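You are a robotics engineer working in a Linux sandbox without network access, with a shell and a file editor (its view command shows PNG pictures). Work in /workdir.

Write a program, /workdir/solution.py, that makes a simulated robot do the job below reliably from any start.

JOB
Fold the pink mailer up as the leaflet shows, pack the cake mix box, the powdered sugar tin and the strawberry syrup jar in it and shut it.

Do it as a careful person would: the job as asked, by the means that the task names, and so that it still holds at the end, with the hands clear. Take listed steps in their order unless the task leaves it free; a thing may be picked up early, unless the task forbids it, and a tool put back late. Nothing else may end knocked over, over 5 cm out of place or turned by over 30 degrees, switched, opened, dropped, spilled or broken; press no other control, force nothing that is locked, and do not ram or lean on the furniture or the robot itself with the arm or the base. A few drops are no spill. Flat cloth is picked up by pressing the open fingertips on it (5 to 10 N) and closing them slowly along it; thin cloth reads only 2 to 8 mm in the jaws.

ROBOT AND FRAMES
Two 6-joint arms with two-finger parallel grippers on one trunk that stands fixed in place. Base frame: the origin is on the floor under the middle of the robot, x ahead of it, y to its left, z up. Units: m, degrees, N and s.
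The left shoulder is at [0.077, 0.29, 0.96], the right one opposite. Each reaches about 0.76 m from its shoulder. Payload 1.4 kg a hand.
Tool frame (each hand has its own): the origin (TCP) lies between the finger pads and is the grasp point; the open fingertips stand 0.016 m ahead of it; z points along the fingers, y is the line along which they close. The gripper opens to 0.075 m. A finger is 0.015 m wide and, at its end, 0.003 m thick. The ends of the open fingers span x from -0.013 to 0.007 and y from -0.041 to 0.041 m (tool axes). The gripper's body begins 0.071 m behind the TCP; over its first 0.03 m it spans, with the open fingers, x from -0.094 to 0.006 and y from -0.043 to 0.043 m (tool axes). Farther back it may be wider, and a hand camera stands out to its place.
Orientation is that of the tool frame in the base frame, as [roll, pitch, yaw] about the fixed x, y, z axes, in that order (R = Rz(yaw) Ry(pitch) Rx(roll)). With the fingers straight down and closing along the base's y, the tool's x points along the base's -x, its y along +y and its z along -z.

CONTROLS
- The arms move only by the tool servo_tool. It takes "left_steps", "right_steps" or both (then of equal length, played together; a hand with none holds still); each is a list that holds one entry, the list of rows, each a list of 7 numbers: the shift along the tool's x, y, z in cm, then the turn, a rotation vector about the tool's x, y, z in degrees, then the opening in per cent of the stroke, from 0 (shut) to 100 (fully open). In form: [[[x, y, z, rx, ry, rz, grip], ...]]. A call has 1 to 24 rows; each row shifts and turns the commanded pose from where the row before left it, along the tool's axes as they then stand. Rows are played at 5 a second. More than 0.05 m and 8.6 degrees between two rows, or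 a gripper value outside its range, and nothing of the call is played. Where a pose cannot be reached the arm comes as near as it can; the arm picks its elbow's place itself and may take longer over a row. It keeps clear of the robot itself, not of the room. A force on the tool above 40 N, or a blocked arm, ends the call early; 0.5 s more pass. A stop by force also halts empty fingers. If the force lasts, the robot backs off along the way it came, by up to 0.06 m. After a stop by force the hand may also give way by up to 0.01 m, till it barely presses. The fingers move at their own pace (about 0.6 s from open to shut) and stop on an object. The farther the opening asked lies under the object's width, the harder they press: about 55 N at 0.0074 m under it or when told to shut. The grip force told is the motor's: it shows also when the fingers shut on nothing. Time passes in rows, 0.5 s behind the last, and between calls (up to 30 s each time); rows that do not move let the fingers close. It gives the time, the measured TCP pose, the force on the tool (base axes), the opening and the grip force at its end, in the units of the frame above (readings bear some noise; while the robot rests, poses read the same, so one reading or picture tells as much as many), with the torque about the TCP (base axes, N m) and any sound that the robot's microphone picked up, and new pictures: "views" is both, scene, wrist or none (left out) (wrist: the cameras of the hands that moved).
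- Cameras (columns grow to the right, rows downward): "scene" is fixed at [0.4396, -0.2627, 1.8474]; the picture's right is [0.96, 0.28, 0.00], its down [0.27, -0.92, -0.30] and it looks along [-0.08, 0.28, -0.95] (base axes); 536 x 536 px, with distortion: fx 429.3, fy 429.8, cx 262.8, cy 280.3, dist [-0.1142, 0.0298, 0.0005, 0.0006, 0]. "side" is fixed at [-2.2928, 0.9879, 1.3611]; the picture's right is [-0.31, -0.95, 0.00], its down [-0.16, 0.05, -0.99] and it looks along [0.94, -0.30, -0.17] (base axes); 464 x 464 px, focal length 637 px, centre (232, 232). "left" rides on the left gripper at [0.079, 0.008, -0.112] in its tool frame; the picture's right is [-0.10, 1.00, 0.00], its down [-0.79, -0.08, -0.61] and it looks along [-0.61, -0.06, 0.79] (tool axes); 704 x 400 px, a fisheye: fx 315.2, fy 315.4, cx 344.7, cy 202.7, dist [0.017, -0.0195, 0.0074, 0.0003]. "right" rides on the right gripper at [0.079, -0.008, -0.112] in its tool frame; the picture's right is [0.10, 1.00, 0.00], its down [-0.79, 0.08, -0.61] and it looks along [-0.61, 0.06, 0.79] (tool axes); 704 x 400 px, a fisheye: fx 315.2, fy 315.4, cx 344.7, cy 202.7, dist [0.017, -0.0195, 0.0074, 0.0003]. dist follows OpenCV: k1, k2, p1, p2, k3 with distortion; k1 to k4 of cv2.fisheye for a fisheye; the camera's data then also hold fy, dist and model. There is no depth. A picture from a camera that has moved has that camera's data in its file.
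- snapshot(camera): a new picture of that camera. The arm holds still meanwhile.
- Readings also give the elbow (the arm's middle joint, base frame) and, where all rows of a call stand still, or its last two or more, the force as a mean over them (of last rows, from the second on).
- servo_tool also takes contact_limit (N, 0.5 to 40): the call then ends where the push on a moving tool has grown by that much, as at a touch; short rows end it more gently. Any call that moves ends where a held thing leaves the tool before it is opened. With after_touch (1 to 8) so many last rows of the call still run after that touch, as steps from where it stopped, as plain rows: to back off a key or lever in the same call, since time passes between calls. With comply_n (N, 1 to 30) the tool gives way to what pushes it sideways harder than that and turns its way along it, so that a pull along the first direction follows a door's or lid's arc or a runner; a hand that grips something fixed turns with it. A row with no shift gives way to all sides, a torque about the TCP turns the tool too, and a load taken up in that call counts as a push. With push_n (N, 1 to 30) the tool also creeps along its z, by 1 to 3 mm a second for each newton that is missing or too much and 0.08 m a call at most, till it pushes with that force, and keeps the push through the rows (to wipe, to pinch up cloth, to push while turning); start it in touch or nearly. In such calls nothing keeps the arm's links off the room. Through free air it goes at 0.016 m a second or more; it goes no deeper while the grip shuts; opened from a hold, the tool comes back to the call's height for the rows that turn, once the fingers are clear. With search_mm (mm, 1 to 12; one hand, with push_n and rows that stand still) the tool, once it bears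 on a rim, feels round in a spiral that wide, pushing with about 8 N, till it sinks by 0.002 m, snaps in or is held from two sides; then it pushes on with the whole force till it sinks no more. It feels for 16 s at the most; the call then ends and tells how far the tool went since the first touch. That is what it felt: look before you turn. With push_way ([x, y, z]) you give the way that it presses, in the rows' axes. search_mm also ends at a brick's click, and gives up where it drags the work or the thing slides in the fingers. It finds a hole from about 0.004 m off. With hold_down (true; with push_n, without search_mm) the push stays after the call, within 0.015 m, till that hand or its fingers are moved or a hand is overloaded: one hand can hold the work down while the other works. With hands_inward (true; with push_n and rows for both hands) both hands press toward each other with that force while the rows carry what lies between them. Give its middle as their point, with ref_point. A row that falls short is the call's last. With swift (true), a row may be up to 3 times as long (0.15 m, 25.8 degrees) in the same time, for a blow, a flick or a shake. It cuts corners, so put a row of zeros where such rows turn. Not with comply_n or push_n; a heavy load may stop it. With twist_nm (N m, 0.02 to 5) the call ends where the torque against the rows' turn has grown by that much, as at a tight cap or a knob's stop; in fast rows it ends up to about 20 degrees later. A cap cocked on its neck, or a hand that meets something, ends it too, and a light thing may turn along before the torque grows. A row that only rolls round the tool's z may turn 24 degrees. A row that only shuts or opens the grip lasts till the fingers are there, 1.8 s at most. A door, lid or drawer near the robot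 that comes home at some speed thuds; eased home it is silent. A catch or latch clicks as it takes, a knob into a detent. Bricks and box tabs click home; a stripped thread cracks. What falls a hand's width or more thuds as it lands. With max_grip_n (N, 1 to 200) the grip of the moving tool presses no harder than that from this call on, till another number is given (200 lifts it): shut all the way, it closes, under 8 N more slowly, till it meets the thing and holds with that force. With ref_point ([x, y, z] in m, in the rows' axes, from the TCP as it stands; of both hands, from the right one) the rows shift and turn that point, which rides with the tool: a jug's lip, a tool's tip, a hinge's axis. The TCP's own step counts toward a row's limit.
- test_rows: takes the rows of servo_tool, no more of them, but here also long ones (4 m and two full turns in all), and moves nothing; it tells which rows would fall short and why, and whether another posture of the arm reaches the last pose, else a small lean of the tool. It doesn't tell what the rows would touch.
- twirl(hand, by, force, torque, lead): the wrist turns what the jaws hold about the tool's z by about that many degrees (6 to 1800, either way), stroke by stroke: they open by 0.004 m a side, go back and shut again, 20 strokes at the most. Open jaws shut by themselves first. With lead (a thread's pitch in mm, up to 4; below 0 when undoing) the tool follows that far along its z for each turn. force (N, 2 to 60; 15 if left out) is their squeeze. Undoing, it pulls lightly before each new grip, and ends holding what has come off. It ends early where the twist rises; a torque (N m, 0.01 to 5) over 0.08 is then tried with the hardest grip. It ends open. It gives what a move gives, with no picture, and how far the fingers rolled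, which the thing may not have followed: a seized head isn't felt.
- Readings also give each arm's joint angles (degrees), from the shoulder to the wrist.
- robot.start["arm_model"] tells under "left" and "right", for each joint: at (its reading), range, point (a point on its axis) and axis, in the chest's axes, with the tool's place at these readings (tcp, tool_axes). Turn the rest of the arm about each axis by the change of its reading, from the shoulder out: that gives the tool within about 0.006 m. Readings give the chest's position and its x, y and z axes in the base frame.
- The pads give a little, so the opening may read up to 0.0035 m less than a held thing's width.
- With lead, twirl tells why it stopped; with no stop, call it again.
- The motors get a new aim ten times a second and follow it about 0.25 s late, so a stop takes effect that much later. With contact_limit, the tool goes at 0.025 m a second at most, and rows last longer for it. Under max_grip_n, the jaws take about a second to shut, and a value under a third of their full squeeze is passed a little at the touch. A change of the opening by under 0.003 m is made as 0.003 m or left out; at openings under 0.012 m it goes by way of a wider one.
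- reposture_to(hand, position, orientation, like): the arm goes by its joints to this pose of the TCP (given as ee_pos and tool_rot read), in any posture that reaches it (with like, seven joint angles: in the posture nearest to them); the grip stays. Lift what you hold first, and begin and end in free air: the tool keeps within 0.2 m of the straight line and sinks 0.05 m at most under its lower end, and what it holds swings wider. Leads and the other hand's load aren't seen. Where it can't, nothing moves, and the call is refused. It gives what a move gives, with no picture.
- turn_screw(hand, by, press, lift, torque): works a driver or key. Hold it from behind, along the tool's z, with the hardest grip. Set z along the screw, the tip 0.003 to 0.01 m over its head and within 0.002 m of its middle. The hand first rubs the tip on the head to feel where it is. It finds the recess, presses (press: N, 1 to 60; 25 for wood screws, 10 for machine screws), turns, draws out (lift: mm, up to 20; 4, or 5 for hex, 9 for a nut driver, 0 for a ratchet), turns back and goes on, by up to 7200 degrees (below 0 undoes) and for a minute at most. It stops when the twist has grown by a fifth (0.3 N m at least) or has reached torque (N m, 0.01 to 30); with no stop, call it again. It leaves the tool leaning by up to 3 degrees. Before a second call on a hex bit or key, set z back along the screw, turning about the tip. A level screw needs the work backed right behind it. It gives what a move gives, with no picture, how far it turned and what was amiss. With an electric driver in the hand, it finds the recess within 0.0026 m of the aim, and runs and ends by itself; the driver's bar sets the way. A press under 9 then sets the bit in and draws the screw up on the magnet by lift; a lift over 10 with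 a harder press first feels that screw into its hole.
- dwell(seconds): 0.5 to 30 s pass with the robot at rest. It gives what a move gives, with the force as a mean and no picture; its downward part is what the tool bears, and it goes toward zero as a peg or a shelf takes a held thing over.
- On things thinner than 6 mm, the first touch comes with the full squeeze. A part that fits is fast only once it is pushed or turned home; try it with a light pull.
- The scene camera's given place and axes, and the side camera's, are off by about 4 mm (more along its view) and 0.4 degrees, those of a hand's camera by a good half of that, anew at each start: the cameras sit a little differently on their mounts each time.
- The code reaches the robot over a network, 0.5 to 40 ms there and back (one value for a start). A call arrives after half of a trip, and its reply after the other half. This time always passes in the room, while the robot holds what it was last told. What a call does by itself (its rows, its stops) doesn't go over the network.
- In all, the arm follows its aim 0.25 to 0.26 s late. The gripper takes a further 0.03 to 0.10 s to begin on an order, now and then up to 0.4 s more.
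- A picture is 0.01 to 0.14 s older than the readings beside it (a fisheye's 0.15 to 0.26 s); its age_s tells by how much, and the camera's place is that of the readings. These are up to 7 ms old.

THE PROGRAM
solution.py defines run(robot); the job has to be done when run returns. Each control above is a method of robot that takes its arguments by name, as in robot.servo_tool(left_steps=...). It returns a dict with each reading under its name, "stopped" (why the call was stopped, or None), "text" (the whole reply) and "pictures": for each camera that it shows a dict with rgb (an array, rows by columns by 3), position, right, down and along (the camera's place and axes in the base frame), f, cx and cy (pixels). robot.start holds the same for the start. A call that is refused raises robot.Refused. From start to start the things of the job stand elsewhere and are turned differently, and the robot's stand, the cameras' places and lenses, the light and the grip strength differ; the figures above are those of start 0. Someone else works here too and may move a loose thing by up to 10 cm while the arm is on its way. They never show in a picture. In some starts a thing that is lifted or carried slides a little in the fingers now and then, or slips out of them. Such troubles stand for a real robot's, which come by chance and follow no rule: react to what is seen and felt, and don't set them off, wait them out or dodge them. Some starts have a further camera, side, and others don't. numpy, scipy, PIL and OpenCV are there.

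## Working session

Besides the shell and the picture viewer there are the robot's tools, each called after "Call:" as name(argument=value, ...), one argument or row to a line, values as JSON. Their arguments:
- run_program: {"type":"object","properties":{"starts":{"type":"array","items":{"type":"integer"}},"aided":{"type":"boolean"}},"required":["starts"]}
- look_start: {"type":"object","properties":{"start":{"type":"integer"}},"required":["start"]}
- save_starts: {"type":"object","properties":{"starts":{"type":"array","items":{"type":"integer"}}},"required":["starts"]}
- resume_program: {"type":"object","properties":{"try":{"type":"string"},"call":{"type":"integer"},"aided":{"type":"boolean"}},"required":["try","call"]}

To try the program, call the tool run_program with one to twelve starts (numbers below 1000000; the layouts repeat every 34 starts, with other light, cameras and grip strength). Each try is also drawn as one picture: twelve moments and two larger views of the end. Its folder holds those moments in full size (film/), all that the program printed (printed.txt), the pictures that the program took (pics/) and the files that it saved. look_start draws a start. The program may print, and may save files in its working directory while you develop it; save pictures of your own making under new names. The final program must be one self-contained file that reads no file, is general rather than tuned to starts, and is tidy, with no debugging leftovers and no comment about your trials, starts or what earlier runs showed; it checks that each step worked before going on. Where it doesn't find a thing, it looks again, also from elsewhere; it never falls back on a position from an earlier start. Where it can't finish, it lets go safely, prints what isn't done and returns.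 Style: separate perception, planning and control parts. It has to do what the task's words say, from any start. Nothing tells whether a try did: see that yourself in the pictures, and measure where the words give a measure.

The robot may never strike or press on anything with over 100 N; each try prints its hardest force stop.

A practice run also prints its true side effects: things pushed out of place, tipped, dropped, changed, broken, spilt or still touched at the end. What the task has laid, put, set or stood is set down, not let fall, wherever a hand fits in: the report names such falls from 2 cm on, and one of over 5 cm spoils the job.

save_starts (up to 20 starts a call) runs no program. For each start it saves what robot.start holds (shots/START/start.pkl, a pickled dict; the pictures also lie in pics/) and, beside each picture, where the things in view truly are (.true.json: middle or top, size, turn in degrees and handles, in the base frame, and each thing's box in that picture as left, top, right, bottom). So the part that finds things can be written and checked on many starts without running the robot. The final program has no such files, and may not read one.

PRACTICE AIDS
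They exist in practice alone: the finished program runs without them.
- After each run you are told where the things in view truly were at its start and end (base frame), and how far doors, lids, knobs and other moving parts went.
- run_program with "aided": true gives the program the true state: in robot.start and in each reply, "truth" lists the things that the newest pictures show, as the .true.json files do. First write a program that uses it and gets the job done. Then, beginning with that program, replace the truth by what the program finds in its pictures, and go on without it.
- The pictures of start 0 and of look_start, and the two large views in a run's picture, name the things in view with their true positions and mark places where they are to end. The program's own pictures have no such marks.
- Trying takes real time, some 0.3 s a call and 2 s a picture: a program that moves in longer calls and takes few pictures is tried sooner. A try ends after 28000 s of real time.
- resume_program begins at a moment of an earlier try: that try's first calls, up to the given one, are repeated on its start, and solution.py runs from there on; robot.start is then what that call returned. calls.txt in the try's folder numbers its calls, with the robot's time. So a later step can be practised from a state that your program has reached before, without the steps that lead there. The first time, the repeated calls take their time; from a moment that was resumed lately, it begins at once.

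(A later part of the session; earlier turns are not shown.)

```bash
cd /workdir && cat src/j_moves.py
```

```text
# ---------------------------------------------------------------------------------------------
# Control: the moves
# ---------------------------------------------------------------------------------------------

class Hands:
    """Makes the planned moves, each after a look from right above its place."""

    def __init__(self, rig):
        self.rig, self.arms, self.move = rig, rig.arms, rig.move
        self.planner = Planner(rig.arms)
        self.eyes = Eyes(rig, self.planner)

    @property
    def mailer(self):
        return self.planner.mailer

    def go(self, goals, **options):
        """Takes the hands to their goals through free air, by another route if the first one is cut short."""
        for attempt in range(3):
            try:
                return self.move(self.planner.route(goals, attempt), step=40, hold=2, **options)
            except Stopped:
                if attempt == 2 or self.rig.reply['stopped']:
                    raise

    def reach(self, paths):
        """Goes to the first waypoints, with an idle hand out of the way of them all."""
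        goals = {hand: ways[0] for hand, ways in paths.items()}
        for hand, ways in paths.items():
            other = self.arms[OTHER[hand]]
            if other.hand not in (*paths, self.planner.keeper) and arms_gap(self.planner.rate(hand, ways)[1], [Stance(other, other.goal)]) < 3:
                goals[other.hand] = PARKED[other.hand]
        self.go(goals)

    def watch(self, target, **wish):
        """Pictures of the place at `target`, taken with the hands that are free."""
        paths = viewing_plan(self.planner, target, **wish).ways(self.mailer)
        if paths:
            self.reach(paths)
        return [self.eyes.view(hand) for hand in paths]

    def survey(self, *loose):
        """Looks at the mailer, from other sides if need be. The `loose` creases may stand at any angle."""
        for swing, pitch, far in ((0, 8, 340), (25, 20, 400), (-25, 0, 400), (0, 15, 470)):
            views = self.watch(apply(self.mailer.pose, (0, 15, 25)), swing=swing, pitch=pitch, far=far)
            if views and self.eyes.follow(views, loose):
                return views
        raise Trouble('the mailer is not to be seen')

    def approach(self, planning, *args):
        """Plans a move, goes to where it begins and looks from there. Gives each hand's waypoints as they then are due."""
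        for attempt in range(4):
            plan = planning(self.planner, *args)
            if not plan.options:
                raise Trouble('the hands do not reach there')
            planned = plan.ways(self.mailer)
            self.note('%s%s %.2f' % (planning.__name__[:-5], ''.join(h[0].upper() for h in planned), plan.value), *[w[1] for w in planned.values()])  # dev
            self.reach(planned)
            seen = self.eyes.follow([self.eyes.view(hand) for hand in planned])
            due = plan.ways(self.mailer)
            if not seen and attempt == 0:
                self.survey()
            elif all(max(np.divide(apart(a.pose, b.pose), (15, 8))) < 1 for hand in due for a, b in zip(planned[hand], due[hand])):
                return due
        raise Trouble('the mailer does not stay in its place')

    def let_go(self, hand, width=30, back=60):
        """Takes the force off, opens the jaws and draws them back along the fingers."""
        arm = self.arms[hand]
        self.move({hand: [Way(arm.pose(), arm.goal.width)]})
        self.rig.grip(hand, width)
        self.move({hand: [arm.goal.moved(arm.goal.pose, z=-back)]})
        if self.planner.keeper == hand:
            self.planner.keeper = None

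    def withdraw(self):
        """After a move that broke off: frees the hands, but for one that keeps hold of the mailer."""
        for hand, arm in self.arms.items():
            if hand != self.planner.keeper and Stance(arm, Way(arm.pose(), arm.width)).clearance(self.mailer, self.planner.blocks, (), 25) < 1:
                try:
                    self.let_go(hand, min(OPEN, max(arm.width + 14, 20)), 25)
                    self.move({hand: [arm.goal.moved(np.eye(4), z=45)]})
                except Stopped:
                    pass
        self.eyes.pushed(15, 6, 3)

    def drag(self, target):
        """Slides the mailer with both hands pressed on its base. The arms are soft, so they pull the harder the more they lag."""
        paths, M = self.approach(drag_plan, target), self.mailer.pose
        self.move({hand: [ways[1].moved(M, z=8), ways[1].moved(M), ways[1]] for hand, ways in paths.items()}, step=10)
        landed, pulls = {hand: self.arms[hand].miss() for hand in paths}, {}
        for hand, ways in paths.items():
            along = apply(ways[-2].pose, tip()) - apply(ways[1].pose, tip())
            pulls[hand] = 0.55 * DRAG_PRESS * along / max(np.linalg.norm(along), 10)
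        for attempt in range(5):
            self.move({hand: [replace(w, force=w.force + pulls[hand]) for w in ways[-2 if attempt else 2:-1]] for hand, ways in paths.items()}, step=12, hold=1)
            lags = {hand: (self.arms[hand].miss() - landed[hand]) * (1, 1, 0) for hand in paths}
            self.note('lag ' + ' '.join('%s%s' % (vec(lags[h]), vec(pulls[h])) for h in paths))  # dev
            if max(map(np.linalg.norm, lags.values())) < 3.5:
                break
            for hand, lag in lags.items():
                pull = pulls[hand] + 0.12 * lag
                pulls[hand] = pull * min(1, DRAG_PRESS / (np.linalg.norm(pull) + 1e-6))
        ends = {hand: ways[-2].moved(np.eye(4), *-lags[hand]) for hand, ways in paths.items()}
        self.move({hand: [w.pressing(M, (0, 0, -DRAG_PRESS)), w, w.moved(M, z=45)] for hand, w in ends.items()}, step=15)
        self.eyes.pushed(10, 4, 0.5, target)

    def carry(self, target):
        """Slides the mailer by a rolled side."""
        hand = self.planner.keeper
        if not hand:
            (hand, ways), = self.approach(carry_plan, target).items()
            self.move({hand: [ways[1]]}, hold=1)
            self.rig.settle([hand], 2)
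            self.rig.grip(hand, 0)
        arm, M = self.arms[hand], self.mailer.pose
        grasp = inverse(M) @ arm.pose()
        self.move({hand: [Way(blend(M, target, t) @ shift(z=1) @ grasp) for t in np.linspace(0, 1, 5)] + [Way(target @ grasp)]}, step=12, hold=1)
        self.eyes.pushed(5, 3, 0.5, arm.pose() @ inverse(grasp))
        if not self.planner.keeper:
            self.let_go(hand)

    def pinch_lift(self, name):
        """Takes a flat panel from crease to edge and tips it up, so that its edge stays off the table."""
        (hand, ways), = self.approach(pinch_lift_plan, name).items()
        press, squeeze = (15, 10) if kind(name) == 'back ear' else (18, 12)
        arm, down, E, top = self.arms[hand], ways[1], self.mailer.crease(name), ways[-1].angles[name]
        self.move({hand: [down.moved(E, z=9)]})
        self.rig.settle([hand])
        self.note('above', E, hand)  # dev
        inner = np.sign(down.at[1])
        self.move({hand: [down, down.pressing(E, (0, 0, -0.6 * press), tip(8 * inner)),
                          down.pressing(E, (0, 0, -press), tip(inner * down.width / 3))]}, step=6)
        held = self.rig.grip(hand, 0, squeeze)
        self.note('shut', E, hand)  # dev
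        pivot = E @ shift(*apply(inverse(E) @ arm.pose(), tip(inner * held / 2))[:2], CARD)

        def rolled(angle, force):
            pose = pivot @ frame(rx(-angle)) @ inverse(pivot) @ down.pose
            return Way(pose).pressing(E, (0, 0, -force), tip(inner * (held / 2 + 8)))

        reached = 0
        for angles in ((5, 16), np.linspace(25, top, 3)):
            if arm.width > PANELS[name].length - 14:
                self.move({hand: [rolled(a, np.interp(a, [20, 60], [press, 0.6 * press])) for a in angles]}, step=14, hold=2 * (reached > 0))
                reached = angles[-1]
        self.note('top %d' % reached, E, hand)  # dev
        self.move({hand: [rolled(0.45 * reached, 0.5 * press), rolled(0.4 * reached, 0)]}, step=20)
        width = min(OPEN, max(held + 8, 20))
        self.rig.grip(hand, width)
        self.move({hand: [replace(rolled(0.3 * reached, 0), width=width).moved(E, z=60)]}, step=20)
        self.eyes.expect({name: max(0.45 * (reached - 12), 0)}, 8)

    def scoop(self, name, overfold=None):
        """Folds a lifted panel well past upright while the other hand holds the blank down."""
        (hand, ways), (other, holding) = self.approach(scoop_plan, name).items()
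        E, hold, press, last = self.mailer.crease(name), holding[2], -holding[1].force[2], ways[-1].angles[name]
        self.move({hand: [ways[1].moved(E, z=8)], other: [hold.moved(E, z=9)]})
        self.rig.settle([hand], 2)
        self.note('above', E, hand, other)  # dev
        self.move({hand: [ways[1]], other: [hold, holding[1]]}, step=8)
        self.move({hand: [ways[1].moved(E, y=7), ways[2]]}, step=8)
        self.move({hand: ways[3:], other: [replace(hold, force=np.r_[-0.6 * w.force[:2], -press]) for w in ways[3:]]}, step=12, hold=4)
        self.note('fold', E, hand, other, truth=1)  # dev
        if overfold:
            self.move({other: [hold, holding[0]]}, step=20)
            last = self.overfold(hand, overfold)
        back = [replace(w.moved(E), width=48) for w in ways[:1:-1] if w.angles[name] > 86]
        back = {hand: back + [back[-1].moved(E, y=-6, z=55)]}
        if overfold:
            self.move(back, step=20)
        else:
            self.move({**back, other: [hold.pressing(E, (0, 0, -8))]}, step=25)
            self.move({other: [hold, holding[0]]}, step=20)
        self.eyes.expect({name: 0.59 * (last - 12)}, 6)

    def overfold(self, hand, angle):
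        """The other hand joins the one that has folded the front wall, and both press it down to this angle."""
        E, pressed, other = self.mailer.crease('front'), self.arms[hand].goal, OTHER[hand]
        self.eyes.expect({'front': 138}, 6)
        plan = overfold_plan(self.planner.supposing(keeper=hand), -np.sign(apply(inverse(E), pressed.pose[:3, 3])[0]))
        if not plan.options:
            raise Trouble('the second hand does not reach the front wall')
        over, touch, down = plan.ways(self.mailer)[other]
        self.go({other: over})
        self.move({other: [touch.moved(E, z=8)]})
        self.rig.settle([other], 2)
        for force in (12, 18, 22, 24, 26, 28, 30, 32):
            self.move({other: [blend_ways(touch, down, min(force / 28, 1)).pressing(E, (0, 0, -force))],
                       hand: [pressed.moved(E, y=0.2 * force, z=-0.4 * force).pressing(E, (0, 0, -force))]}, step=8, hold=2)
            height = apply(inverse(E) @ self.arms[other].pose(), tip())[2] + force / 11
            reached = 180 - np.degrees(np.arcsin(np.clip((height - CARD) / PRESS_RADIUS, 0, 1)))
            self.note('crush %d %.0f' % (force, reached), E, hand, other, truth=1)  # dev
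            if reached >= angle:
                break
        self.move({other: [touch, over.moved(E, y=-6, z=15)], hand: [pressed]}, step=20)
        self.go({other: PARKED[other]})
        self.eyes.expect({('front ear', side): -20 for side in SIDES}, 10)
        return reached

    def front_ear(self, side):
        """Sweeps a front ear round while the other hand holds the front wall."""
        (hand, ways), (other, holding) = self.approach(front_ear_plan, side).items()
        M, name = self.mailer.pose, ('front ear', side)
        self.move({hand: [ways[1]], other: [holding[1]]})
        self.rig.settle([other], 2)
        if self.rig.grip(other, 0, 30) < 1.2:
            raise Trouble('the jaws missed the front wall')
        self.move({other: [replace(holding[1], width=0).pressing(M, (0, 0, -6))]})
        self.move({hand: ways[2:-1]}, step=15, hold=4)
        self.note('sweep', M, hand, other, truth=1)  # dev
        self.move({hand: [w.moved(M) for w in ways[-3:-7:-1]] + [ways[-6].moved(M, z=55)]}, step=25)
        self.move({other: [replace(holding[1], width=0)]})
        self.rig.grip(other, 50)
        self.move({other: [holding[0]]}, step=20)
        self.eyes.expect({name: 0.59 * (ways[-2].angles[name] - 12)}, 6)

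    def crank(self):
        """Raises the back wall by its ear, and keeps hold of it."""
        (hand, ways), = self.approach(crank_plan).items()
        M, arm = self.mailer.pose, self.arms[hand]
        self.move({hand: [ways[1]]})
        self.rig.settle([hand], 2)
        if self.rig.grip(hand, 0, hold=1) < 1.2:
            raise Trouble('the jaws missed the back ear')
        self.note('gripped', M, hand)  # dev
        rise, press = ([replace(w, width=0) for w in part] for part in (ways[2:-5], ways[-5:]))
        self.move({hand: rise}, step=14)
        self.note('cranked', M, hand, truth=1)  # dev
        drift = shift(*(apply(arm.pose(), tip()) - apply(arm.goal.pose, tip()))[:2])
        press = [replace(w, pose=drift @ w.pose) for w in press]
        self.move({hand: [press[0].pressing(M, (0, -1, -6))]})
        self.rig.grip(hand, 0, 9, hold=2)
        for w in press[1:]:
            self.move({hand: [w]}, step=5, hold=2)
        self.move({hand: [press[-1]]}, hold=3)
        self.note('stop', M, hand, truth=1)  # dev
        self.rig.grip(hand, 0, hold=2)
        self.planner.keeper = hand
        self.eyes.pushed(10, 4, 1, drift @ M)
        self.eyes.expect(press[-1].angles, 5)

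    def tilt_back(self, angle):
        """Turns the hand that holds a back ear till the back wall stands at this angle."""
        hand, M = self.planner.keeper, self.mailer.pose
        pose = M @ about(rx(angle - self.mailer.angle('back')), (0, 66.5, CARD / 2)) @ inverse(M) @ self.arms[hand].pose()
        self.move({hand: [Way(pose).pressing(M, (0, 0, -8), apply(inverse(pose) @ M, (apply(inverse(M), pose[:3, 3])[0], 25, 0)))]}, step=6)
        self.eyes.pushed(3, 1)
        self.eyes.expect({'back': angle}, 4)

    def back_ear(self, side, last):
        """Bends a back ear that stands out too far inward again."""
        (hand, ways), = self.approach(back_ear_plan, side, last).items()
        M = self.mailer.pose
        self.move({hand: ways[1:]}, step=12, hold=2)
        self.note('bent', M, hand, truth=1)  # dev
        self.move({hand: [w.moved(M) for w in ways[:2:-1]] + [ways[3].moved(M, y=-30, z=50)]}, step=20)
        self.eyes.expect({('back ear', side): 86}, 6)

    def roll(self, side):
        """Rolls a side over its ears while the other hand holds the mailer down; tells whether its tabs clicked."""
        (hand, ways), = self.approach(roll_plan, side).items()
        M, holder = self.mailer.pose, self.planner.keeper
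        self.move({hand: [ways[1]]})
        self.rig.settle([hand], 2)
        hold = self.arms[holder].goal
        hold = replace(hold, at=apply(inverse(hold.pose) @ M, (-side * 85, 20, 0)))
        for part in (ways[2:7], ways[7:12], ways[12:15], ways[15:-2]):
            self.move({hand: part, holder: [replace(hold, force=np.r_[-0.5 * w.force[:2], -14]) for w in part]}, step=8, max_grip_n=200)
            self.note('roll', M, hand, holder, truth=1)  # dev
        lowered = ways[-3].moved(M, z=ways[-2].pose[2, 3] - ways[-3].pose[2, 3])
        self.move({hand: [lowered, ways[-2]], holder: [hold.pressing(M, (0, 0, -8))]}, step=4, hold=3)
        self.note('closed', M, hand, holder, truth=1)  # dev
        return self.seat(hand, side)

    def seat(self, hand, side):
        """Presses a rolled side down and squeezes it till both of its tabs click into their slots."""
        arm, clicks = self.arms[hand], self.rig.clicks
        off = apply(inverse(self.mailer.pose) @ arm.pose(), tip())[0] - side * 104.5
        self.eyes.pushed(5, 2, 1, self.mailer.pose @ shift(off))
        for press in (19, 22, 25):
            self.move({hand: [astride(self.mailer, side, 15, 14, 3), astride(self.mailer, side, 13, 14, press)]}, step=4, hold=1)
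            self.rig.grip(hand, 0, 6, hold=2)
            self.rig.grip(hand, 14, hold=2)
            self.note('pressed', self.mailer.pose, hand, truth=1)  # dev
            if self.rig.clicks - clicks >= 2:
                break
        self.move({hand: [astride(self.mailer, side, 20, 30), astride(self.mailer, side, 13, 30, 20)]}, step=5, hold=1)
        self.move({hand: [astride(self.mailer, side, 25, 30)]})
        self.eyes.expect(arm.goal.angles, 3)
        return self.rig.clicks - clicks >= 2

    def take_over(self, hand, side):
        """The hand that is astride a rolled side takes hold of it, and the other one lets go."""
        holder = self.planner.keeper
        self.move({hand: [astride(self.mailer, side, 25, 13)]})
        self.rig.grip(hand, 0)
        self.let_go(holder)
        self.planner.keeper = hand
        self.eyes.pushed(4, 2, 2)

    def transfer(self, good, plan):
        """Carries a good as planned. Tells whether it did, which it does not if the good is found elsewhere."""
        (hand, planned), = plan.ways(self.mailer).items()
        arm, level = self.arms[hand], np.eye(4)
        self.note('transfer %s %.2f' % (good.name, plan.value), planned[1], planned[-1])  # dev
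        self.reach({hand: planned})
        if self.eyes.find(good, [self.eyes.view(hand)], 15, 10) <= SURE:
            return False
        over, take = plan.ways(self.mailer)[hand][:2]
        self.move({hand: [blend_ways(over, take, 0.5), take.moved(level, z=12)]}, hold=1)
        self.rig.settle([hand], 3)
        self.move({hand: [take]}, step=6, hold=1)
        self.rig.settle([hand], 2)
        held = self.rig.grip(hand, 0, 14)
        self.note('taken', good.pose, hand)  # dev
        if abs(held - good.size[0]) > 8:
            raise Trouble(f'the jaws missed the {good.name}')
        slip, grasp = inverse(take.pose) @ arm.pose(), inverse(take.pose) @ good.pose

        def due():
            return [replace(w, pose=w.pose @ slip, width=held) for w in plan.ways(self.mailer)[hand][2:]]

        self.planner.blocks.remove(good)
        try:
            arm.weight = WEIGHT[good.name]
            self.move({hand: [replace(take.moved(level, z=45), width=held)]}, carrying=True)
            arm.load = apply(inverse(take.pose), good.corners())
            self.go({hand: due()[0]}, carrying=True)
            self.eyes.follow([self.eyes.view(hand)])
            above, lower, put = due()
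            self.move({hand: [lower]}, hold=1, carrying=True)
            self.rig.settle([hand], 2)
            self.move({hand: [put.moved(level, z=5)]}, step=8, hold=1, carrying=True)
            self.rig.settle([hand], 2)
            self.move({hand: [put.moved(level, z=-1)]}, step=3, hold=1, carrying=True)
            self.note('put', self.mailer.pose, hand)  # dev
        finally:
            good.pose = self.resting(arm.pose() @ inverse(slip) @ grasp)
            self.planner.blocks.append(good)
        self.rig.grip(hand, planned[-1].width)
        self.move({hand: [replace(w, width=arm.goal.width) for w in (lower, above)]})
        return True

    def resting(self, pose):
        """The pose of a good once it stands on what is under it."""
        board, place = self.planner.block('board'), pose[:3, 3]
        height = (board.size[2] if outside(apply(inverse(board.pose), place), board.edges) < 0 else
                  CARD if outside(apply(inverse(self.mailer.pose), place), EDGES[0]) < 0 else 0)
        return poses_of([place_of(pose)], TABLE + height)[0]

    def wing(self, side):
        """Folds a wing flat onto the lid, so that it springs back no farther than upright."""
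        (hand, ways), (other, holding) = self.approach(wing_plan, side).items()
        M = self.mailer.pose
        self.move({hand: [ways[1]], other: [holding[1]]}, hold=1)
        self.rig.settle([other], 2)
        self.rig.grip(other, 0, 30)
        hold = self.arms[other].goal
        self.move({hand: ways[2:-1], other: [replace(hold, force=np.r_[-0.5 * w.force[:2], -10]) for w in ways[2:-1]]}, step=12, hold=3)
        self.note('sweep', M, hand, other, truth=1)  # dev
        self.move({hand: [w.moved(M) for w in ways[-3:-6:-1]] + ways[-1:]}, step=20)
        self.move({other: [hold]})
        self.rig.grip(other, holding[0].width)
        self.move({other: [holding[0]]}, step=20)
        self.eyes.expect({('wing', side): 90}, 6)
        self.eyes.expect({'lid': self.mailer.angle('lid')}, 4)

    def shut(self):
        """Bends the flap, swings the lid down and tucks the flap in behind the front wall."""
        plan = lid_plan(self.planner)
        if not plan.options:
            raise Trouble('the hands do not reach the flap')
        (other, turning), = self.approach(lambda _: Plan(plan.value, plan.options[:1])).items()
        hand, ways, M = OTHER[other], plan.options[1].ways(self.mailer), self.mailer.pose
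        self.move({other: [turning[1]]}, hold=1)
        self.rig.settle([other], 2)
        if self.rig.grip(other, 0) < 1.2:
            raise Trouble('the jaws missed the flap')
        self.move({other: turning[2:-2]}, step=15, hold=2)
        self.note('twist', M, other, truth=1)  # dev
        self.eyes.expect(turning[-3].angles, 5)
        self.go({hand: ways[0]})
        self.move({hand: [ways[1]]}, hold=1, max_grip_n=200)
        self.rig.settle([hand], 2)
        self.move({hand: [ways[2]], other: [turning[-3].moved(M)]}, step=6, hold=1)
        self.rig.grip(other, turning[-2].width)
        self.move({other: turning[-1:]}, step=20)
        self.note('alone', M, hand, other, truth=1)  # dev
        self.go({other: PARKED[other]})
        for part in [ways[3:5], ways[5:7], ways[7:9]] + [[w] for w in ways[9:-1] + [ways[-2].pressing(M, (0, 0, -15))]]:
            self.move({hand: part}, step=8, hold=1)
            self.note('tuck', M, hand, truth=1)  # dev
        self.move({hand: [ways[-2].moved(M), ways[-1]]})
        self.eyes.expect({'lid': 90, 'flap': 90}, 3)
```

```bash
cd /workdir && cat src/k_job.py dev/lab.py tools/exp tools/build.py tools/log tools/dry.py
```

```text
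# ---------------------------------------------------------------------------------------------
# The job
# ---------------------------------------------------------------------------------------------

class Job(Hands):
    """The steps of the job. Each is checked by a look, and tried again if it did not work."""

    def steps(self):
        return ([('finding the things', self.get_bearings)] +
                [('creasing a side', self.fold, ('inner', side)) for side in SIDES] +
                [('raising the front wall', self.fold, 'front')] +
                [(f'folding a {ear} in', self.fold, (ear, side)) for ear in ('back ear', 'front ear') for side in SIDES] +
                [('raising the back wall', self.raise_back)] +
                [('rolling a side in', self.lock_side, side) for side in SIDES] +
                [('packing the goods', self.pack)] * len(GOODS) +
                [('folding a wing', self.fold, ('wing', side)) for side in SIDES] +
                [('shutting the lid', self.close)])

    def work(self, first=0):
        steps = self.steps()
        for k, (_, step, *args) in list(enumerate(steps))[first:]:
            self.begin(k, step, args)  # dev
            try:
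                step(*args)
            except Trouble as trouble:
                print(f'Stopped: {trouble}. Not done:', ', '.join(dict.fromkeys(name for name, *_ in steps[k:])))
                break
        self.clear_away()

    def clear_away(self):
        self.planner.keeper = None
        self.withdraw()
        try:
            self.go({hand: replace(PARKED[hand], width=OPEN) for hand in HANDS})
        except Trouble as trouble:
            print(f'The arms stay where they are: {trouble}')

    def attempt(self, move, *args):
        """Makes a move; if it breaks off, the hands withdraw."""
        try:
            return move(*args)
        except Trouble as trouble:
            print(f'A move broke off: {trouble}')
            self.withdraw()
        finally:
            self.eyes.pushed(6, 2.5, 1)

    def get_bearings(self):
        """Looks round from high up, and then at the blank from many sides, which shows the arms' errors."""
        views = [self.eyes.view(hand, self.rig.robot.start['pictures'][hand]) for hand in HANDS]
        seen = self.eyes.discover(views)
        for toward, pitch in ((0, 15), (45, 20), (-45, 20)):
            R = rz(toward) @ ry(-pitch) @ DOWN
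            self.go({hand: Way(frame(R, (310, 220 * side + toward, 990)), OPEN) for hand, side in zip(HANDS, SIDES)})
            views += [self.eyes.view(hand) for hand in HANDS]
            seen = (seen and self.eyes.follow(views[-2:])) or self.eyes.discover(views[-2:])
        self.survey() if seen else self.sweep_for_blank()
        self.eyes.take_stock(views)
        for swing, pitch, roll, far in ((30, -10, 12, 290), (-35, 15, -15, 270), (-15, -15, 17, 250), (45, 20, -8, 270)):
            views += self.watch(self.mailer.pose[:3, 3], spread=80, swing=swing, pitch=pitch, roll=roll, far=far)
            self.eyes.follow(views[-2:])
        self.eyes.tracker.anchor()
        missing = self.eyes.take_stock(views)
        for target in ((600, -200), (650, 300), (450, -450), (700, 0)):
            if missing:
                views += self.watch(np.array([*target, TABLE]), pitch=20, far=420)
                missing = self.eyes.take_stock(views)
        if set(missing) - {'leaflet'}:
            raise Trouble('not found: ' + ', '.join(missing))

    def sweep_for_blank(self):
        for target in product((330, 480), (0, 200, -200)):
            if self.eyes.discover(self.watch(np.array([*target, TABLE]), far=450)):
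                return
        raise Trouble('the mailer is not to be seen')

    def stand(self, stage):
        """Slides the mailer to where the arms can do a stage of the job."""
        target = choose_stand(self.planner, stage)
        slide = self.carry if self.mailer.angle(('outer', 1)) > 70 else self.drag
        for _ in range(7):
            if target is None or max(np.divide(apart(self.mailer.pose, target), (7, 2.2))) < 1:
                return
            self.note('stand %s %s' % (stage, vec(place_of(target))))  # dev
            self.attempt(slide, next_stop(self.planner, target))
            self.survey()

    def fold(self, name):
        """Folds a panel till it is seen to rest far enough up."""
        stage, overfold = kind(name), 158
        for _ in range(6):
            angle = self.mailer.angle(name)
            if angle >= LEAST[stage]:
                return
            self.stand('box' if stage == 'wing' else stage)
            if stage in ('wing', 'front ear'):
                self.attempt(self.wing if stage == 'wing' else self.front_ear, name[1])
            elif stage == 'inner' or angle < LIFTED:
                self.attempt(self.pinch_lift, name)
            elif stage == 'front':
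                overfold += (angle > 78) * (LEAST[stage] + 2 - angle) / 0.59
                self.attempt(self.scoop, name, overfold)
            else:
                self.attempt(self.scoop, name)
            self.survey(name)
        if self.mailer.angle(name) < LEAST[stage] - 3:
            raise Trouble(f'the {stage} does not stay folded')

    def raise_back(self):
        for _ in range(3):
            if not self.planner.keeper:
                self.stand('crank')
                self.attempt(self.crank)
            if self.planner.keeper:
                self.tilt_back(87)
            self.survey('back')
            if self.planner.keeper and 85 < self.mailer.angle('back') < 89:
                return
        if not self.planner.keeper or not 83 < self.mailer.angle('back') < 91:
            raise Trouble('the back wall does not stand')

    def lock_side(self, side):
        """Rolls a side over its two ears till its tabs are in their slots."""
        hand, panels = HANDS[side > 0], [(name, side) for name in ('outer', 'inner')]
        if side < 0:
            self.stand('box')
        for _ in range(3):
            for last in (105, 112, 120):
                if self.mailer.angle(('back ear', side)) < LEAST['back ear']:
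                    self.attempt(self.back_ear, side, last)
                    self.survey(('back ear', side))
            if self.attempt(self.roll, side):
                if side > 0:
                    self.take_over(hand, side)
                else:
                    self.let_go(hand)
                    self.let_go(OTHER[hand])
                self.survey(('back ear', -1))
                return
            self.withdraw()
            self.survey(*panels)
        raise Trouble('the tabs of a side do not click in')

    def pack(self):
        """Packs the nearest good that is not yet in the box."""
        loose = [self.planner.block(good.name) for good in GOODS if self.planner.block(good.name).packed is None]
        good = min(loose, key=lambda g: min(np.linalg.norm(g.pose[:3, 3] - MOUNT[hand]) for hand in HANDS))
        for _ in range(7):
            self.locate(good)
            plan = pack_plan(self.planner.supposing(floor=0.3), good)
            plan = next((p for p in (plan, plan.options or fetch_plan(self.planner, good), pack_plan(self.planner, good)) if isinstance(p, Plan) and p.options), None)
            if not plan:
                raise Trouble(f'no hand reaches the {good.name}')
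            if self.attempt(self.transfer, good, plan):
                place = apply(inverse(self.mailer.pose), good.pose[:3, 3])
                if outside(place, EDGES[0]) < 0:
                    good.packed = inverse(self.mailer.pose) @ good.pose
                    self.eyes.find(good, self.survey(), 8, 8)
                    good.packed = inverse(self.mailer.pose) @ good.pose
                    return
        raise Trouble(f'the {good.name} could not be packed')

    def locate(self, good):
        """Finds a good anew, from other sides and farther round if need be."""
        for swing, pitch, far, reach in ((0, 20, 300, 30), (0, 20, 380, 130), (30, 30, 400, 160), (-30, 10, 450, 250)):
            plan = self.planner.best([o for hand in HANDS for o in viewing_options(hand, good.pose[:3, 3], swing, pitch, 0, far)])
            paths = plan.ways(self.mailer)
            if paths:
                self.reach(paths)
                if self.eyes.find(good, [self.eyes.view(hand) for hand in paths], reach, 90) > SURE:
                    good.pose = self.resting(good.pose)
                    return
        raise Trouble(f'the {good.name} is not to be seen')

    def close(self):
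        for _ in range(3):
            self.stand('box')
            self.attempt(self.shut)
            self.survey('lid', 'flap')
            if self.mailer.angle('lid') > 86:
                return
        raise Trouble('the lid does not stay shut')


def run(robot):
    Job(Rig(robot)).work()
import sys,os,pickle,glob,time,traceback
sys.path[:0]=['/workdir/dev','/workdir/tools']
for f in sorted(glob.glob('/workdir/src/*.py')): exec(compile(open(f).read(),f,'exec'))
from PIL import Image
np.set_printoptions(precision=1,suppress=True,linewidth=190)
TN={'front wall':'front','back wall':'back','lid':'lid','front flap':'flap','flap':'flap','lid flap':'flap','tuck flap':'flap'}
for s_,n_ in((1,'right'),(-1,'left')):
    for a_,b_ in(('front ear',)*2,('back ear',)*2,('outer wall','outer'),('wall top','rim'),('inner wall','inner'),('lid wing','wing'),('wing','wing')): TN[n_+' '+a_]=(b_,s_)
def vec(v): return '('+','.join('%.0f'%x for x in v).replace('-0','0')+')'
def short(n): return n[:2] if isinstance(n,str) else 'lr'[n[1]>0]+'.'+''.join(w[:2] for w in n[0].split())
def true_mailer(things,old=None):
    T={t['name'].replace('pink mailer ',''):t for t in things}; ang=dict(old.angles) if old else {}
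    for k,t in T.items():
        if 'now' in t: ang[TN[k]]=t['now']
    A=[];B=[]
    for k,v in{'front wall':(0,-66.5),'back wall':(0,66.5),'right outer wall':(108.2,0),'left outer wall':(-108.2,0),'pink mailer':(0,0)}.items():
        if k in T: A.append(v); B.append(np.array(T[k].get('pivot',T[k]['centre'])[:2])*1000)
    if len(A)<2: return Mailer(old.pose,ang) if old else None
    A=np.array(A);B=np.array(B);a=A-A.mean(0);b=B-B.mean(0)
    th=np.degrees(np.arctan2((a[:,0]*b[:,1]-a[:,1]*b[:,0]).sum(),(a*b).sum()))
    return Mailer(frame(rz(th),[*(B.mean(0)-rz(th)[:2,:2]@A.mean(0)),740]),ang)
def describe(m): return 'M(%.0f,%.0f,%.1f) '%(*m.pose[:2,3],heading(m.pose))+' '.join('%s=%.0f'%(short(k),v) for k,v in m.angles.items() if abs(v)>1.5)
class Tap:
    """wraps robot: keeps truth, numbers calls, saves pictures with state"""
    def __init__(s,robot): s.r=robot; s.start=robot.start; s.Refused=robot.Refused; s.m=None; s.n=s.m_n=0; s.things={}; s.rig=None; s.note(robot.start)
    def note(s,r):
        if 't' in r: s.last=r
        if r.get('truth'):
            s.m=true_mailer(r['truth'],s.m); s.things.update({t['name']:t for t in r['truth']})
    def __getattr__(s,k):
        def f(**a):
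            r=getattr(s.r,k)(**a); s.n+=1; s.m_n=s.n if k=='servo_tool' else s.m_n; s.note(r) if k!='test_rows' else 0
            if k!='test_rows':
                if r['stopped'] or 'short' in r['text']: print('!!',r['t'],(r['stopped'] or '').split(';')[0][11:],*[l[-75:] for l in r['text'].split('\n') if 'short' in l])
                for l in r['text'].split('\n'):
                    if any(k in l.lower() for k in('sound','hear','click','thud','microph')): print('    %.1f'%r['t'],l)
            return r
        return f
class LabEyes(Eyes):
    def view(s,hand,picture=None):
        picture=picture or s.rig.picture(hand); v=Eyes.view(s,hand,picture); s.count=getattr(s,'count',0)+1; v.tag='%03d%s'%(s.count,hand[0]); t=s.rig.robot
        pickle.dump((picture,s.rig.arms,hand,s.greys[hand],s.tracker.state,s.tracker.cov,t.m,t.things,s.planner.blocks),open('v_%s.pkl'%v.tag,'wb')); return v
    def tell(s,tag,views,ok,before):
        m,t=s.planner.mailer,s.rig.robot.m; o=[]; c=place_of(m.pose)-before
        sup=[(v.tag,*s.tracker.support([v])) for v in views]; o+=['%s:%d/%d'%x for x in sup if not ok or x[1]<.8*x[2] or x[2]<40]
        if np.abs(c*(1,1,2)).max()>7: o.append('c'+vec(c))
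        if t:
            d=place_of(m.pose)-place_of(t.pose)
            if np.abs((d-getattr(s,'d',99))*(1,1,2)).max()>4: s.d=d; o.append('d'+vec(d))
            e={n:m.angle(n)-t.angle(n) for n in NAMES[1:]}
            for k in SIDES: e['inner',k]+=e.pop(('rim',k))
            o+=['%s%+.0f'%(short(n),x) for n,x in e.items() if abs(x)>2.5+2*(kind(n)=='inner')]
        news=s.job.news(None if t else m)
        if o or news or not ok: print('  ',views[0].tag[:3],'' if ok else 'FAILED',*o,'|',news)
    def follow(s,views,loose=()):
        b=place_of(s.planner.mailer.pose); ok=Eyes.follow(s,views,loose); s.tell('look',views,ok,b); return ok
    def discover(s,views):
        b=place_of(s.planner.mailer.pose); ok=Eyes.discover(s,views); s.tell('discover',views,ok,b); return ok
    def find(s,block,views,reach,spin):
        b=place_of(block.pose); q=Eyes.find(s,block,views,reach,spin); t=[t for n,t in s.rig.robot.things.items() if block.name in n.split() and 'centre' in t]
        print('   find',block.name,views[-1].tag,'%.2f'%q,vec(place_of(block.pose)),*['d'+vec(block.pose[:2,3]-1000*np.array(t['centre'][:2])) for t in t[:1]]); return q
class Lab(Job):
    def __init__(s,robot,run=None,call=0,stop=99,probe=True):
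        sys.stdout=open('log.txt','w',buffering=1); s.robot=Tap(robot); s.stop,s.probe,s.seen,s.first,s.clock=stop,probe,[],0,time.process_time()
        Job.__init__(s,Rig(s.robot)); s.eyes=LabEyes(s.rig,s.planner); s.eyes.job=s
        if run:
            t=robot.start['t']; f=min(glob.glob('/workdir/runs/%s_*/st_*.pkl'%run),key=lambda f:abs(float(f.split('st_')[-1][:-4])-t))
            arms,s.robot.m,s.robot.n,s.robot.things,s.eyes.tracker,s.eyes.greys,s.eyes.count,pl,s.first,more=pickle.load(open(f,'rb')); print('resume',t,f[-13:],'step',s.first)
            s.robot.n=s.robot.m_n=call or s.robot.n; s.arms.update(arms); vars(s.planner).update(pl); vars(s).update(more); s.eyes.publish()
    def save(s):
        pickle.dump((s.arms,s.robot.m,s.robot.m_n,s.robot.things,s.eyes.tracker,s.eyes.greys,getattr(s.eyes,'count',0),{k:v for k,v in vars(s.planner).items() if k!='arms'},s.k,
                     {k:v for k,v in vars(s).items() if k in('home',)}),open('st_%.1f.pkl'%s.robot.last['t'],'wb'))
    def begin(s,k,step,args):
        s.k=k; s.save(); print('== %d %s%s t=%.0f call %d cpu %.0f'%(k,step.__name__,args,s.robot.last['t'],s.robot.m_n,time.process_time()-s.clock))
        if k>=s.stop: raise SystemExit
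    def attempt(s,move,*a):
        s.save(); print(' -%d'%s.robot.m_n,end=''); return Job.attempt(s,move,*a)
    def play(s):
        try: s.work(s.first)
        except SystemExit: pass
        except Exception: print(traceback.format_exc()[-900:])
        print('END t=%.0f'%s.robot.last['t'],describe(s.robot.m) if s.robot.m else '')
    def news(s,m=None):
        m=m or s.robot.m; o=[]; seen=s.seen=s.seen or {'p':0}
        if np.abs((place_of(m.pose)-seen['p'])*(1,1,2)).max()>3.5: seen['p']=place_of(m.pose); o.append('M'+vec(seen['p']))
        for n in NAMES[1:]:
            if abs(m.angle(n)-seen.get(n,0))>1.6: seen[n]=m.angle(n); o.append('%s=%.0f'%(short(n),seen[n]))
        return ' '.join(o)
    def note(s,tag,*a,truth=0):
        if not a or isinstance(a[0],Way): return print(' ',tag,' || '.join(show(s.planner,w) for w in a))
        if truth and s.probe and s.robot.m: s.robot.snapshot(camera='scene')
        F,o=a[0],''
        for h in a[1:]:
            r=s.arms[h]; o+=' %s e%s F%s w%.0f'%(h[0].upper(),vec(-r.miss()@F[:3,:3]),vec(r.force@F[:3,:3]),r.width)
        print('    ',tag,o,'|',s.news() if s.robot.m else '')
def load_view(f):
    pic,arms,hand,greys,state,cov,m,things,blocks=pickle.load(open(f,'rb')); tr=Tracker(); tr.state,tr.cov=state,cov
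    v=View(pic,arms[hand],arms[OTHER[hand]],np.median(greys,axis=0) if len(greys)>4 else None); v.pic=pic; v.things=things; v.blocks=blocks; return v,tr,m
def guarded(f):
    def run(robot):
        try: f(robot)
        except Exception: print(traceback.format_exc()[-700:])
    return run
def fake(x,y,yaw,angles={}):
    arms={}
    for h in HANDS:
        T=PARKED[h].pose; arms[h]=Arm(h,{h+'_tool_rot':Rotation.from_matrix(T[:3,:3]).as_euler('xyz',degrees=True),h+'_ee_pos':T[:3,3]/1000,h+'_force':[0,0,0],h+'_gripper_width':0})
    p=Planner(arms); p.mailer=Mailer(frame(rz(yaw),(x,y,740)),dict(angles)); return p
def show(p,w):
    T=inverse(p.mailer.pose)@w.pose; z=-T[:3,2]; t=np.degrees(np.arccos(z[2])); return '%s cam%.0f lean%s'%(vec(apply(T,w.at)),heading(T),vec(z[:2]/max(np.hypot(*z[:2]),1e-9)*t))
def why(p,hand,ways):
    """worst joint room, plate gap and nearest panel"""
    o=[]
    for i,w in enumerate(ways):
        st=Stance(p.arms[hand],w); q=np.degrees(p.arms[hand].joints(w.pose)[0]); m=p.mailer.bent(w.angles)
        c=st.clearance(m,p.blocks,w.touch,1); who=''
        if c<12:
            hp=hand_points(w.width); pts=np.vstack([apply(w.pose,hp),st.true[HAND_BALLS:]]); rad=np.r_[np.zeros(len(hp)),RADII[HAND_BALLS:]]; b=(1e9,'')
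            for k,(n,F) in enumerate(m.frames().items()):
                l=apply(inverse(F),pts); g=np.hypot((l[:,:2]@EDGES[k][:,:2].T+EDGES[k][:,2]).max(1).clip(0),l[:,2]-1.5)-rad
                if n in w.touch or (w.touch and F[2,2]>.99 and abs(F[2,3]-740)<10): g[:2*len(FINGER)]=1e9
                j=g.argmin(); b=min(b,(g[j],short(n)+':'+(str(hp[j].astype(int).tolist()).replace(' ','') if j<len(hp) else 'B%d'%(j-len(hp)+HAND_BALLS))))
            who='%.0f'%c+(b[1] if b[0]-3<c+.5 else 'table')
        j=np.minimum(q-np.degrees(LOW),np.degrees(HIGH)-q).argmin()
        e=('j%d=%.0f/r%.0f'%(j,q[j],st.room) if st.room<7 else 'plate%.1f'%st.ease() if st.ease()<1 else '')
        if e or who: o.append('%d[%s %s]'%(i,e,who))
    return ' '.join(o)
def why2(p,hand,ways,other):
    b=Stance(p.arms[OTHER[hand]],other); o=[]
    for i,w in enumerate(ways):
        a=Stance(p.arms[hand],w); g=np.minimum(cdist(a.read,b.read),cdist(a.true,b.true))-RADII[:,None]-RADII
        if g.min()<12: o.append('%d[%.0f %d-%d]'%(i,g.min(),*np.unravel_index(g.argmin(),g.shape)))
    return ' '.join(o)
#!/bin/bash
# exp "ARGS of Lab" : writes a dev solution.py
cat > /workdir/solution.py <<F
import os; os.environ['OMP_NUM_THREADS']=os.environ['OPENBLAS_NUM_THREADS']='1'
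import sys; sys.path.insert(0,'/workdir/dev')
from lab import *
def run(robot): Lab(robot,$1).play()
F
import glob,sys
src='\n\n'.join(open(f).read() for f in sorted(glob.glob('/workdir/src/*.py')))
open('/workdir/dev/sol.py','w').write(src)
if len(sys.argv)>1: open('/workdir/solution.py','w').write(src)
#!/bin/bash
cat $(ls -d /workdir/runs/* | tail -1)/log.txt
"""dry run of solution.py on an ideal robot: dry.py TIME_OF_RESUME"""
import sys,os; sys.path[:0]=['/workdir/dev','/workdir']; os.makedirs('/tmp/dry',exist_ok=True); os.chdir('/tmp/dry')
from lab import *
class Mock:
    mock=1
    class Refused(Exception): pass
    def __init__(s): s.T={h:PARKED[h].pose for h in HANDS}; s.w={h:0 for h in HANDS}; s.t=float(sys.argv[1]); s.start=s.r()
    def set(s,arms): s.T={h:a.command for h,a in arms.items()}; s.start=s.r()
    def r(s):
        r={'t':s.t,'stopped':None,'text':'','pictures':{}}
        for h,T in s.T.items(): r.update({h+'_tool_rot':Rotation.from_matrix(T[:3,:3]).as_euler('xyz',degrees=True),h+'_ee_pos':T[:3,3]/1000,h+'_force':[0,0,0],h+'_grip_force':50,h+'_gripper_width':s.w[h]})
        return r
    def snapshot(s,**k): return s.r()
    def servo_tool(s,**k):
        for h in HANDS:
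            for row in k.get(h+'_steps',[[]])[0]:
                s.T[h]=s.T[h]@frame(turn(row[3:6]),np.array(row[:3])*10); s.w[h]=row[6]*.00075 if row[6] or k.get('max_grip_n',200)>13 else .064
                n=len(k[h+'_steps'][0])
        s.t+=.5+.2*n; return s.r()
Rig.settle=lambda *a,**k:None
import solution; m=Mock(); solution.run(m); print('t',m.t)
```

```bash
cd /workdir && nproc && free -g | head -2 && grep -v lag runs/072_start22/log.txt | sed -n '/== 3 /,/== 4 /p;/== 8 /,$p' | cut -c1-210
```

```text
2
               total        used        free      shared  buff/cache   available
Mem:               3           0           3           0           0           3
== 3 fold['front'] t=95 call 57 cpu 14
 -57  pinch_liftL 0.85 (30,-71,3) cam-0 lean(0,-2)
     above  L e(-1,-2,-1) F(-1,1,1) w75 | 
     shut  L e(-2,-1,-2) F(-2,0,20) w65 | 
     top 40  L e(-2,5,2) F(-1,-2,17) w65 | fr=40
   026  | M(410,204,-92) fr=14
 -73  scoopLR 0.84 (-55,-150,12) cam-0 lean(0,-15) || (0,22,6) cam-83 lean(40,2)
     above  L e(0,1,0) F(1,0,-1) w43 R e(-2,-8,7) F(1,-2,0) w0 | 
     fold  L e(-1,4,2) F(-1,-4,6) w24 R e(6,-16,-13) F(-2,3,20) w0 | fr=138 r.frea=-6 l.frea=-6
     crush 12 156  L e(-3,8,-4) F(0,0,6) w24 R e(9,-7,-10) F(0,-2,10) w0 | M(425,203,-95) fr=141 r.frea=-9 l.frea=-9
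     crush 18 160  L e(-3,9,-5) F(-1,1,11) w24 R e(10,-10,-11) F(1,-3,15) w0 | fr=145 r.frea=-17 l.frea=-17
   030  c(46,-7,-6) ba-3 | M(455,198,-98) fr=77 r.frea=-6 l.frea=-6
 -99  scoopRL 0.81 (55,-95,60) cam4 lean(30,-12) || (-35,22,4) cam-95 lean(-21,-5)
   032  ba-3 | 
     above  R e(0,-1,-3) F(2,0,0) w28 L e(-2,0,1) F(1,1,0) w0 | 
     fold  R e(9,-3,-5) F(3,-5,6) w26 L e(-3,-4,-7) F(1,3,21) w0 | fr=141 r.frea=-14 l.frea=-14
     crush 12 151  R e(7,-10,-9) F(1,-2,11) w25 L e(2,-3,-5) F(-1,-2,9) w0 | fr=147 r.frea=-21 l.frea=-21
     crush 18 155  R e(8,-10,-11) F(2,0,17) w26 L e(2,-3,-5) F(0,-3,14) w0 | fr=150 r.frea=-30 l.frea=-30
     crush 22 158  R e(9,-12,-14) F(1,1,20) w26 L e(2,-3,-7) F(1,-2,19) w0 | fr=154 r.frea=-43 l.frea=-43
   034  c(17,-3,2) ba-3 | M(472,195,-96) fr=90 r.frea=-25 l.frea=-25
== 4 fold[('back ear', 1)] t=220 call 128 cpu 31
== 8 raise_back[] t=447 call 266 cpu 63
 -266  crankL 0.18 (-105,102,45) cam-90 lean(0,6)
     gripped  L e(1,-1,-2) F(0,4,0) w2 | l.baea=90
     cranked  L e(-1,-10,0) F(-1,-2,9) w2 | M(386,152,-98) ba=52 l.baea=66
     stop  L e(0,-11,-9) F(0,2,7) w3 | M(379,153,-97) ba=92
   071  c(-10,1,1) | ba=87
== 9 lock_side[1] t=480 call 288 cpu 70
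 -288  rollR 0.71 (265,0,4) cam-98 lean(35,-25)
     roll  R e(-3,-2,10) F(2,0,0) w30 L e(0,-1,-2) F(-1,-2,11) w2 | M(376,156,-100) r.baea=85 r.ou=52 r.ri=10 r.in=36 l.baea=69
     roll  R e(-11,-6,6) F(2,0,3) w52 L e(0,-1,-3) F(-1,-2,13) w2 | r.baea=89 r.ou=84 r.ri=14 r.in=74
     roll  R e(14,-11,25) F(2,-4,17) w32 L e(0,-1,-3) F(1,-1,10) w2 | r.baea=87 r.ou=68 r.in=102
     roll  R e(10,-7,52) F(5,-8,23) w32 L e(-5,0,-4) F(0,0,10) w2 | M(381,158,-97)
     closed  R e(3,14,58) F(2,-6,15) w12 L e(-7,3,-3) F(-3,-1,6) w2 | M(389,156,-93) r.ou=70 r.ri=12 r.in=104 l.baea=66
     pressed  R e(5,4,44) F(6,-10,35) w14 | r.frea=87 r.ou=68
     pressed  R e(5,5,42) F(7,-10,36) w14 | 
!! 525.8 row 1 (right hand): the force on the tool passed its limit at 47 N (the readings are from after the stop)
A move broke off: stopped in row 1 (right hand): the force on the tool passed its limit at 47 N (the readings are from after the stop); the commanded pose is now the measured one
   073  c(10,7,4) fr-8 r.baea-5 | fr=86 r.ou=43 r.ri=1 r.in=62
 -320  rollR 0.96 (233,0,44) cam-98 lean(35,-25)
   074  fr-8 r.baea-5 | 
     roll  R e(-4,-6,-6) F(2,-1,1) w30 L e(-8,3,-3) F(-3,0,6) w2 | r.ou=70 r.in=71
     roll  R e(-2,-9,-18) F(2,0,1) w52 L e(-8,3,-3) F(0,0,5) w2 | r.frea=89 r.baea=89 r.ou=82 r.ri=9 r.in=113
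     roll  R e(-7,-15,-15) F(-1,-1,3) w31 L e(-8,3,-3) F(0,1,6) w2 | r.ou=90 r.ri=10 r.in=140
     roll  R e(-6,-15,0) F(1,-3,7) w32 L e(-8,3,-3) F(-1,1,5) w2 | r.ri=19 r.in=137
!! 554.6 row 8 (right hand): the held thing left the tool
     closed  R e(-4,-6,-2) F(-3,-1,-1) w12 L e(-12,3,-2) F(0,3,7) w2 | r.ri=55 r.in=122 l.baea=64
    561.5 heard: click, click
     pressed  R e(0,-5,-3) F(3,-1,21) w14 | M(391,155,-91) r.ri=83 r.in=97 l.baea=62
   075  c(8,-2,2) r.baea-8 | ba=90 l.baea=69
== 10 lock_side[-1] t=575 call 350 cpu 73
  stand box (380,95,-88) 
 -350   076  d(1,-2,0) r.baea-8 | M(381,97,-89)
 -353  back_earL -0.22 (-146,33,45) cam-82 lean(-24,-34)
   077  r.baea-8 | 
     bent  L e(8,3,3) F(-1,0,0) w0 | l.baea=112
   078  d(-3,1,0) r.baea-8 l.wi+3 | l.baea=88
 -360  rollL 0.96 (-263,0,5) cam-79 lean(-35,-32)
   079  r.baea-8 r.ou-3 | 
     roll  L e(2,4,3) F(-2,2,0) w30 R e(-1,-6,-4) F(0,2,11) w8 | M(376,95,-89) l.ou=55 l.ri=10 l.in=36
     roll  L e(4,-1,0) F(-2,-1,4) w52 R e(0,-5,-4) F(-1,1,10) w8 | l.baea=90 l.ou=90 l.ri=50 l.in=46
     roll  L e(3,-7,-4) F(1,1,2) w32 R e(0,-5,-4) F(-1,-1,11) w8 | l.frea=90 l.ri=98 l.in=55
     roll  L e(7,-3,2) F(0,0,2) w32 R e(0,-5,-4) F(-1,0,10) w8 | l.in=61
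!! 616.2 row 7 (left hand): the held thing left the tool
     closed  L e(5,2,3) F(2,-2,4) w11 R e(2,-3,-3) F(2,0,7) w8 | l.ri=69 l.in=109
     pressed  L e(1,1,3) F(-2,-6,24) w15 | 
     pressed  L e(0,1,2) F(-4,-3,27) w13 | 
     pressed  L e(0,0,1) F(-2,-4,27) w14 | 
   080  r.baea-8 r.ou-3 l.in+8 | fr=88
 -398  rollL -0.12 (-153,0,1) cam-82 lean(-35,-25)
   081  r.baea-9 r.ou-4 l.in+8 | 
!! 666.1 row 5 (left hand): the force on the tool passed its limit at 40 N (the readings are from after the stop)
A move broke off: stopped in row 5 (left hand): the force on the tool passed its limit at 40 N (the readings are from after the stop); the commanded pose is now the measured one
   082  r.baea-9 r.ou-3 l.frea+10 l.baea+10 l.ou-7 l.in+8 | r.in=99
 -415  rollL -0.18 (-153,0,2) cam-82 lean(-35,-25)
   083  r.baea-9 r.ou-4 l.frea+9 l.baea+10 l.ou-7 l.in+14 | 
!! 685.2 row 2 (left hand): the force on the tool passed its limit at 42 N (the readings are from after the stop)
A move broke off: stopped in row 2 (left hand): the force on the tool passed its limit at 42 N (the readings are from after the stop); the commanded pose is now the measured one
   084  d(-2,-3,0) r.baea-9 r.ou-4 l.frea+8 l.baea+10 l.ou-5 l.in+10 | r.ri=81
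Stopped: the tabs of a side do not click in. Not done: rolling a side in, packing the goods, folding a wing, shutting the lid
END t=700 M(378,99,-89.7) r.frea=90 r.ou=90 fr=88 r.ri=80 r.in=100 r.baea=90 ba=89 l.frea=90 l.ou=90 l.ri=70 l.baea=90 l.in=107
```

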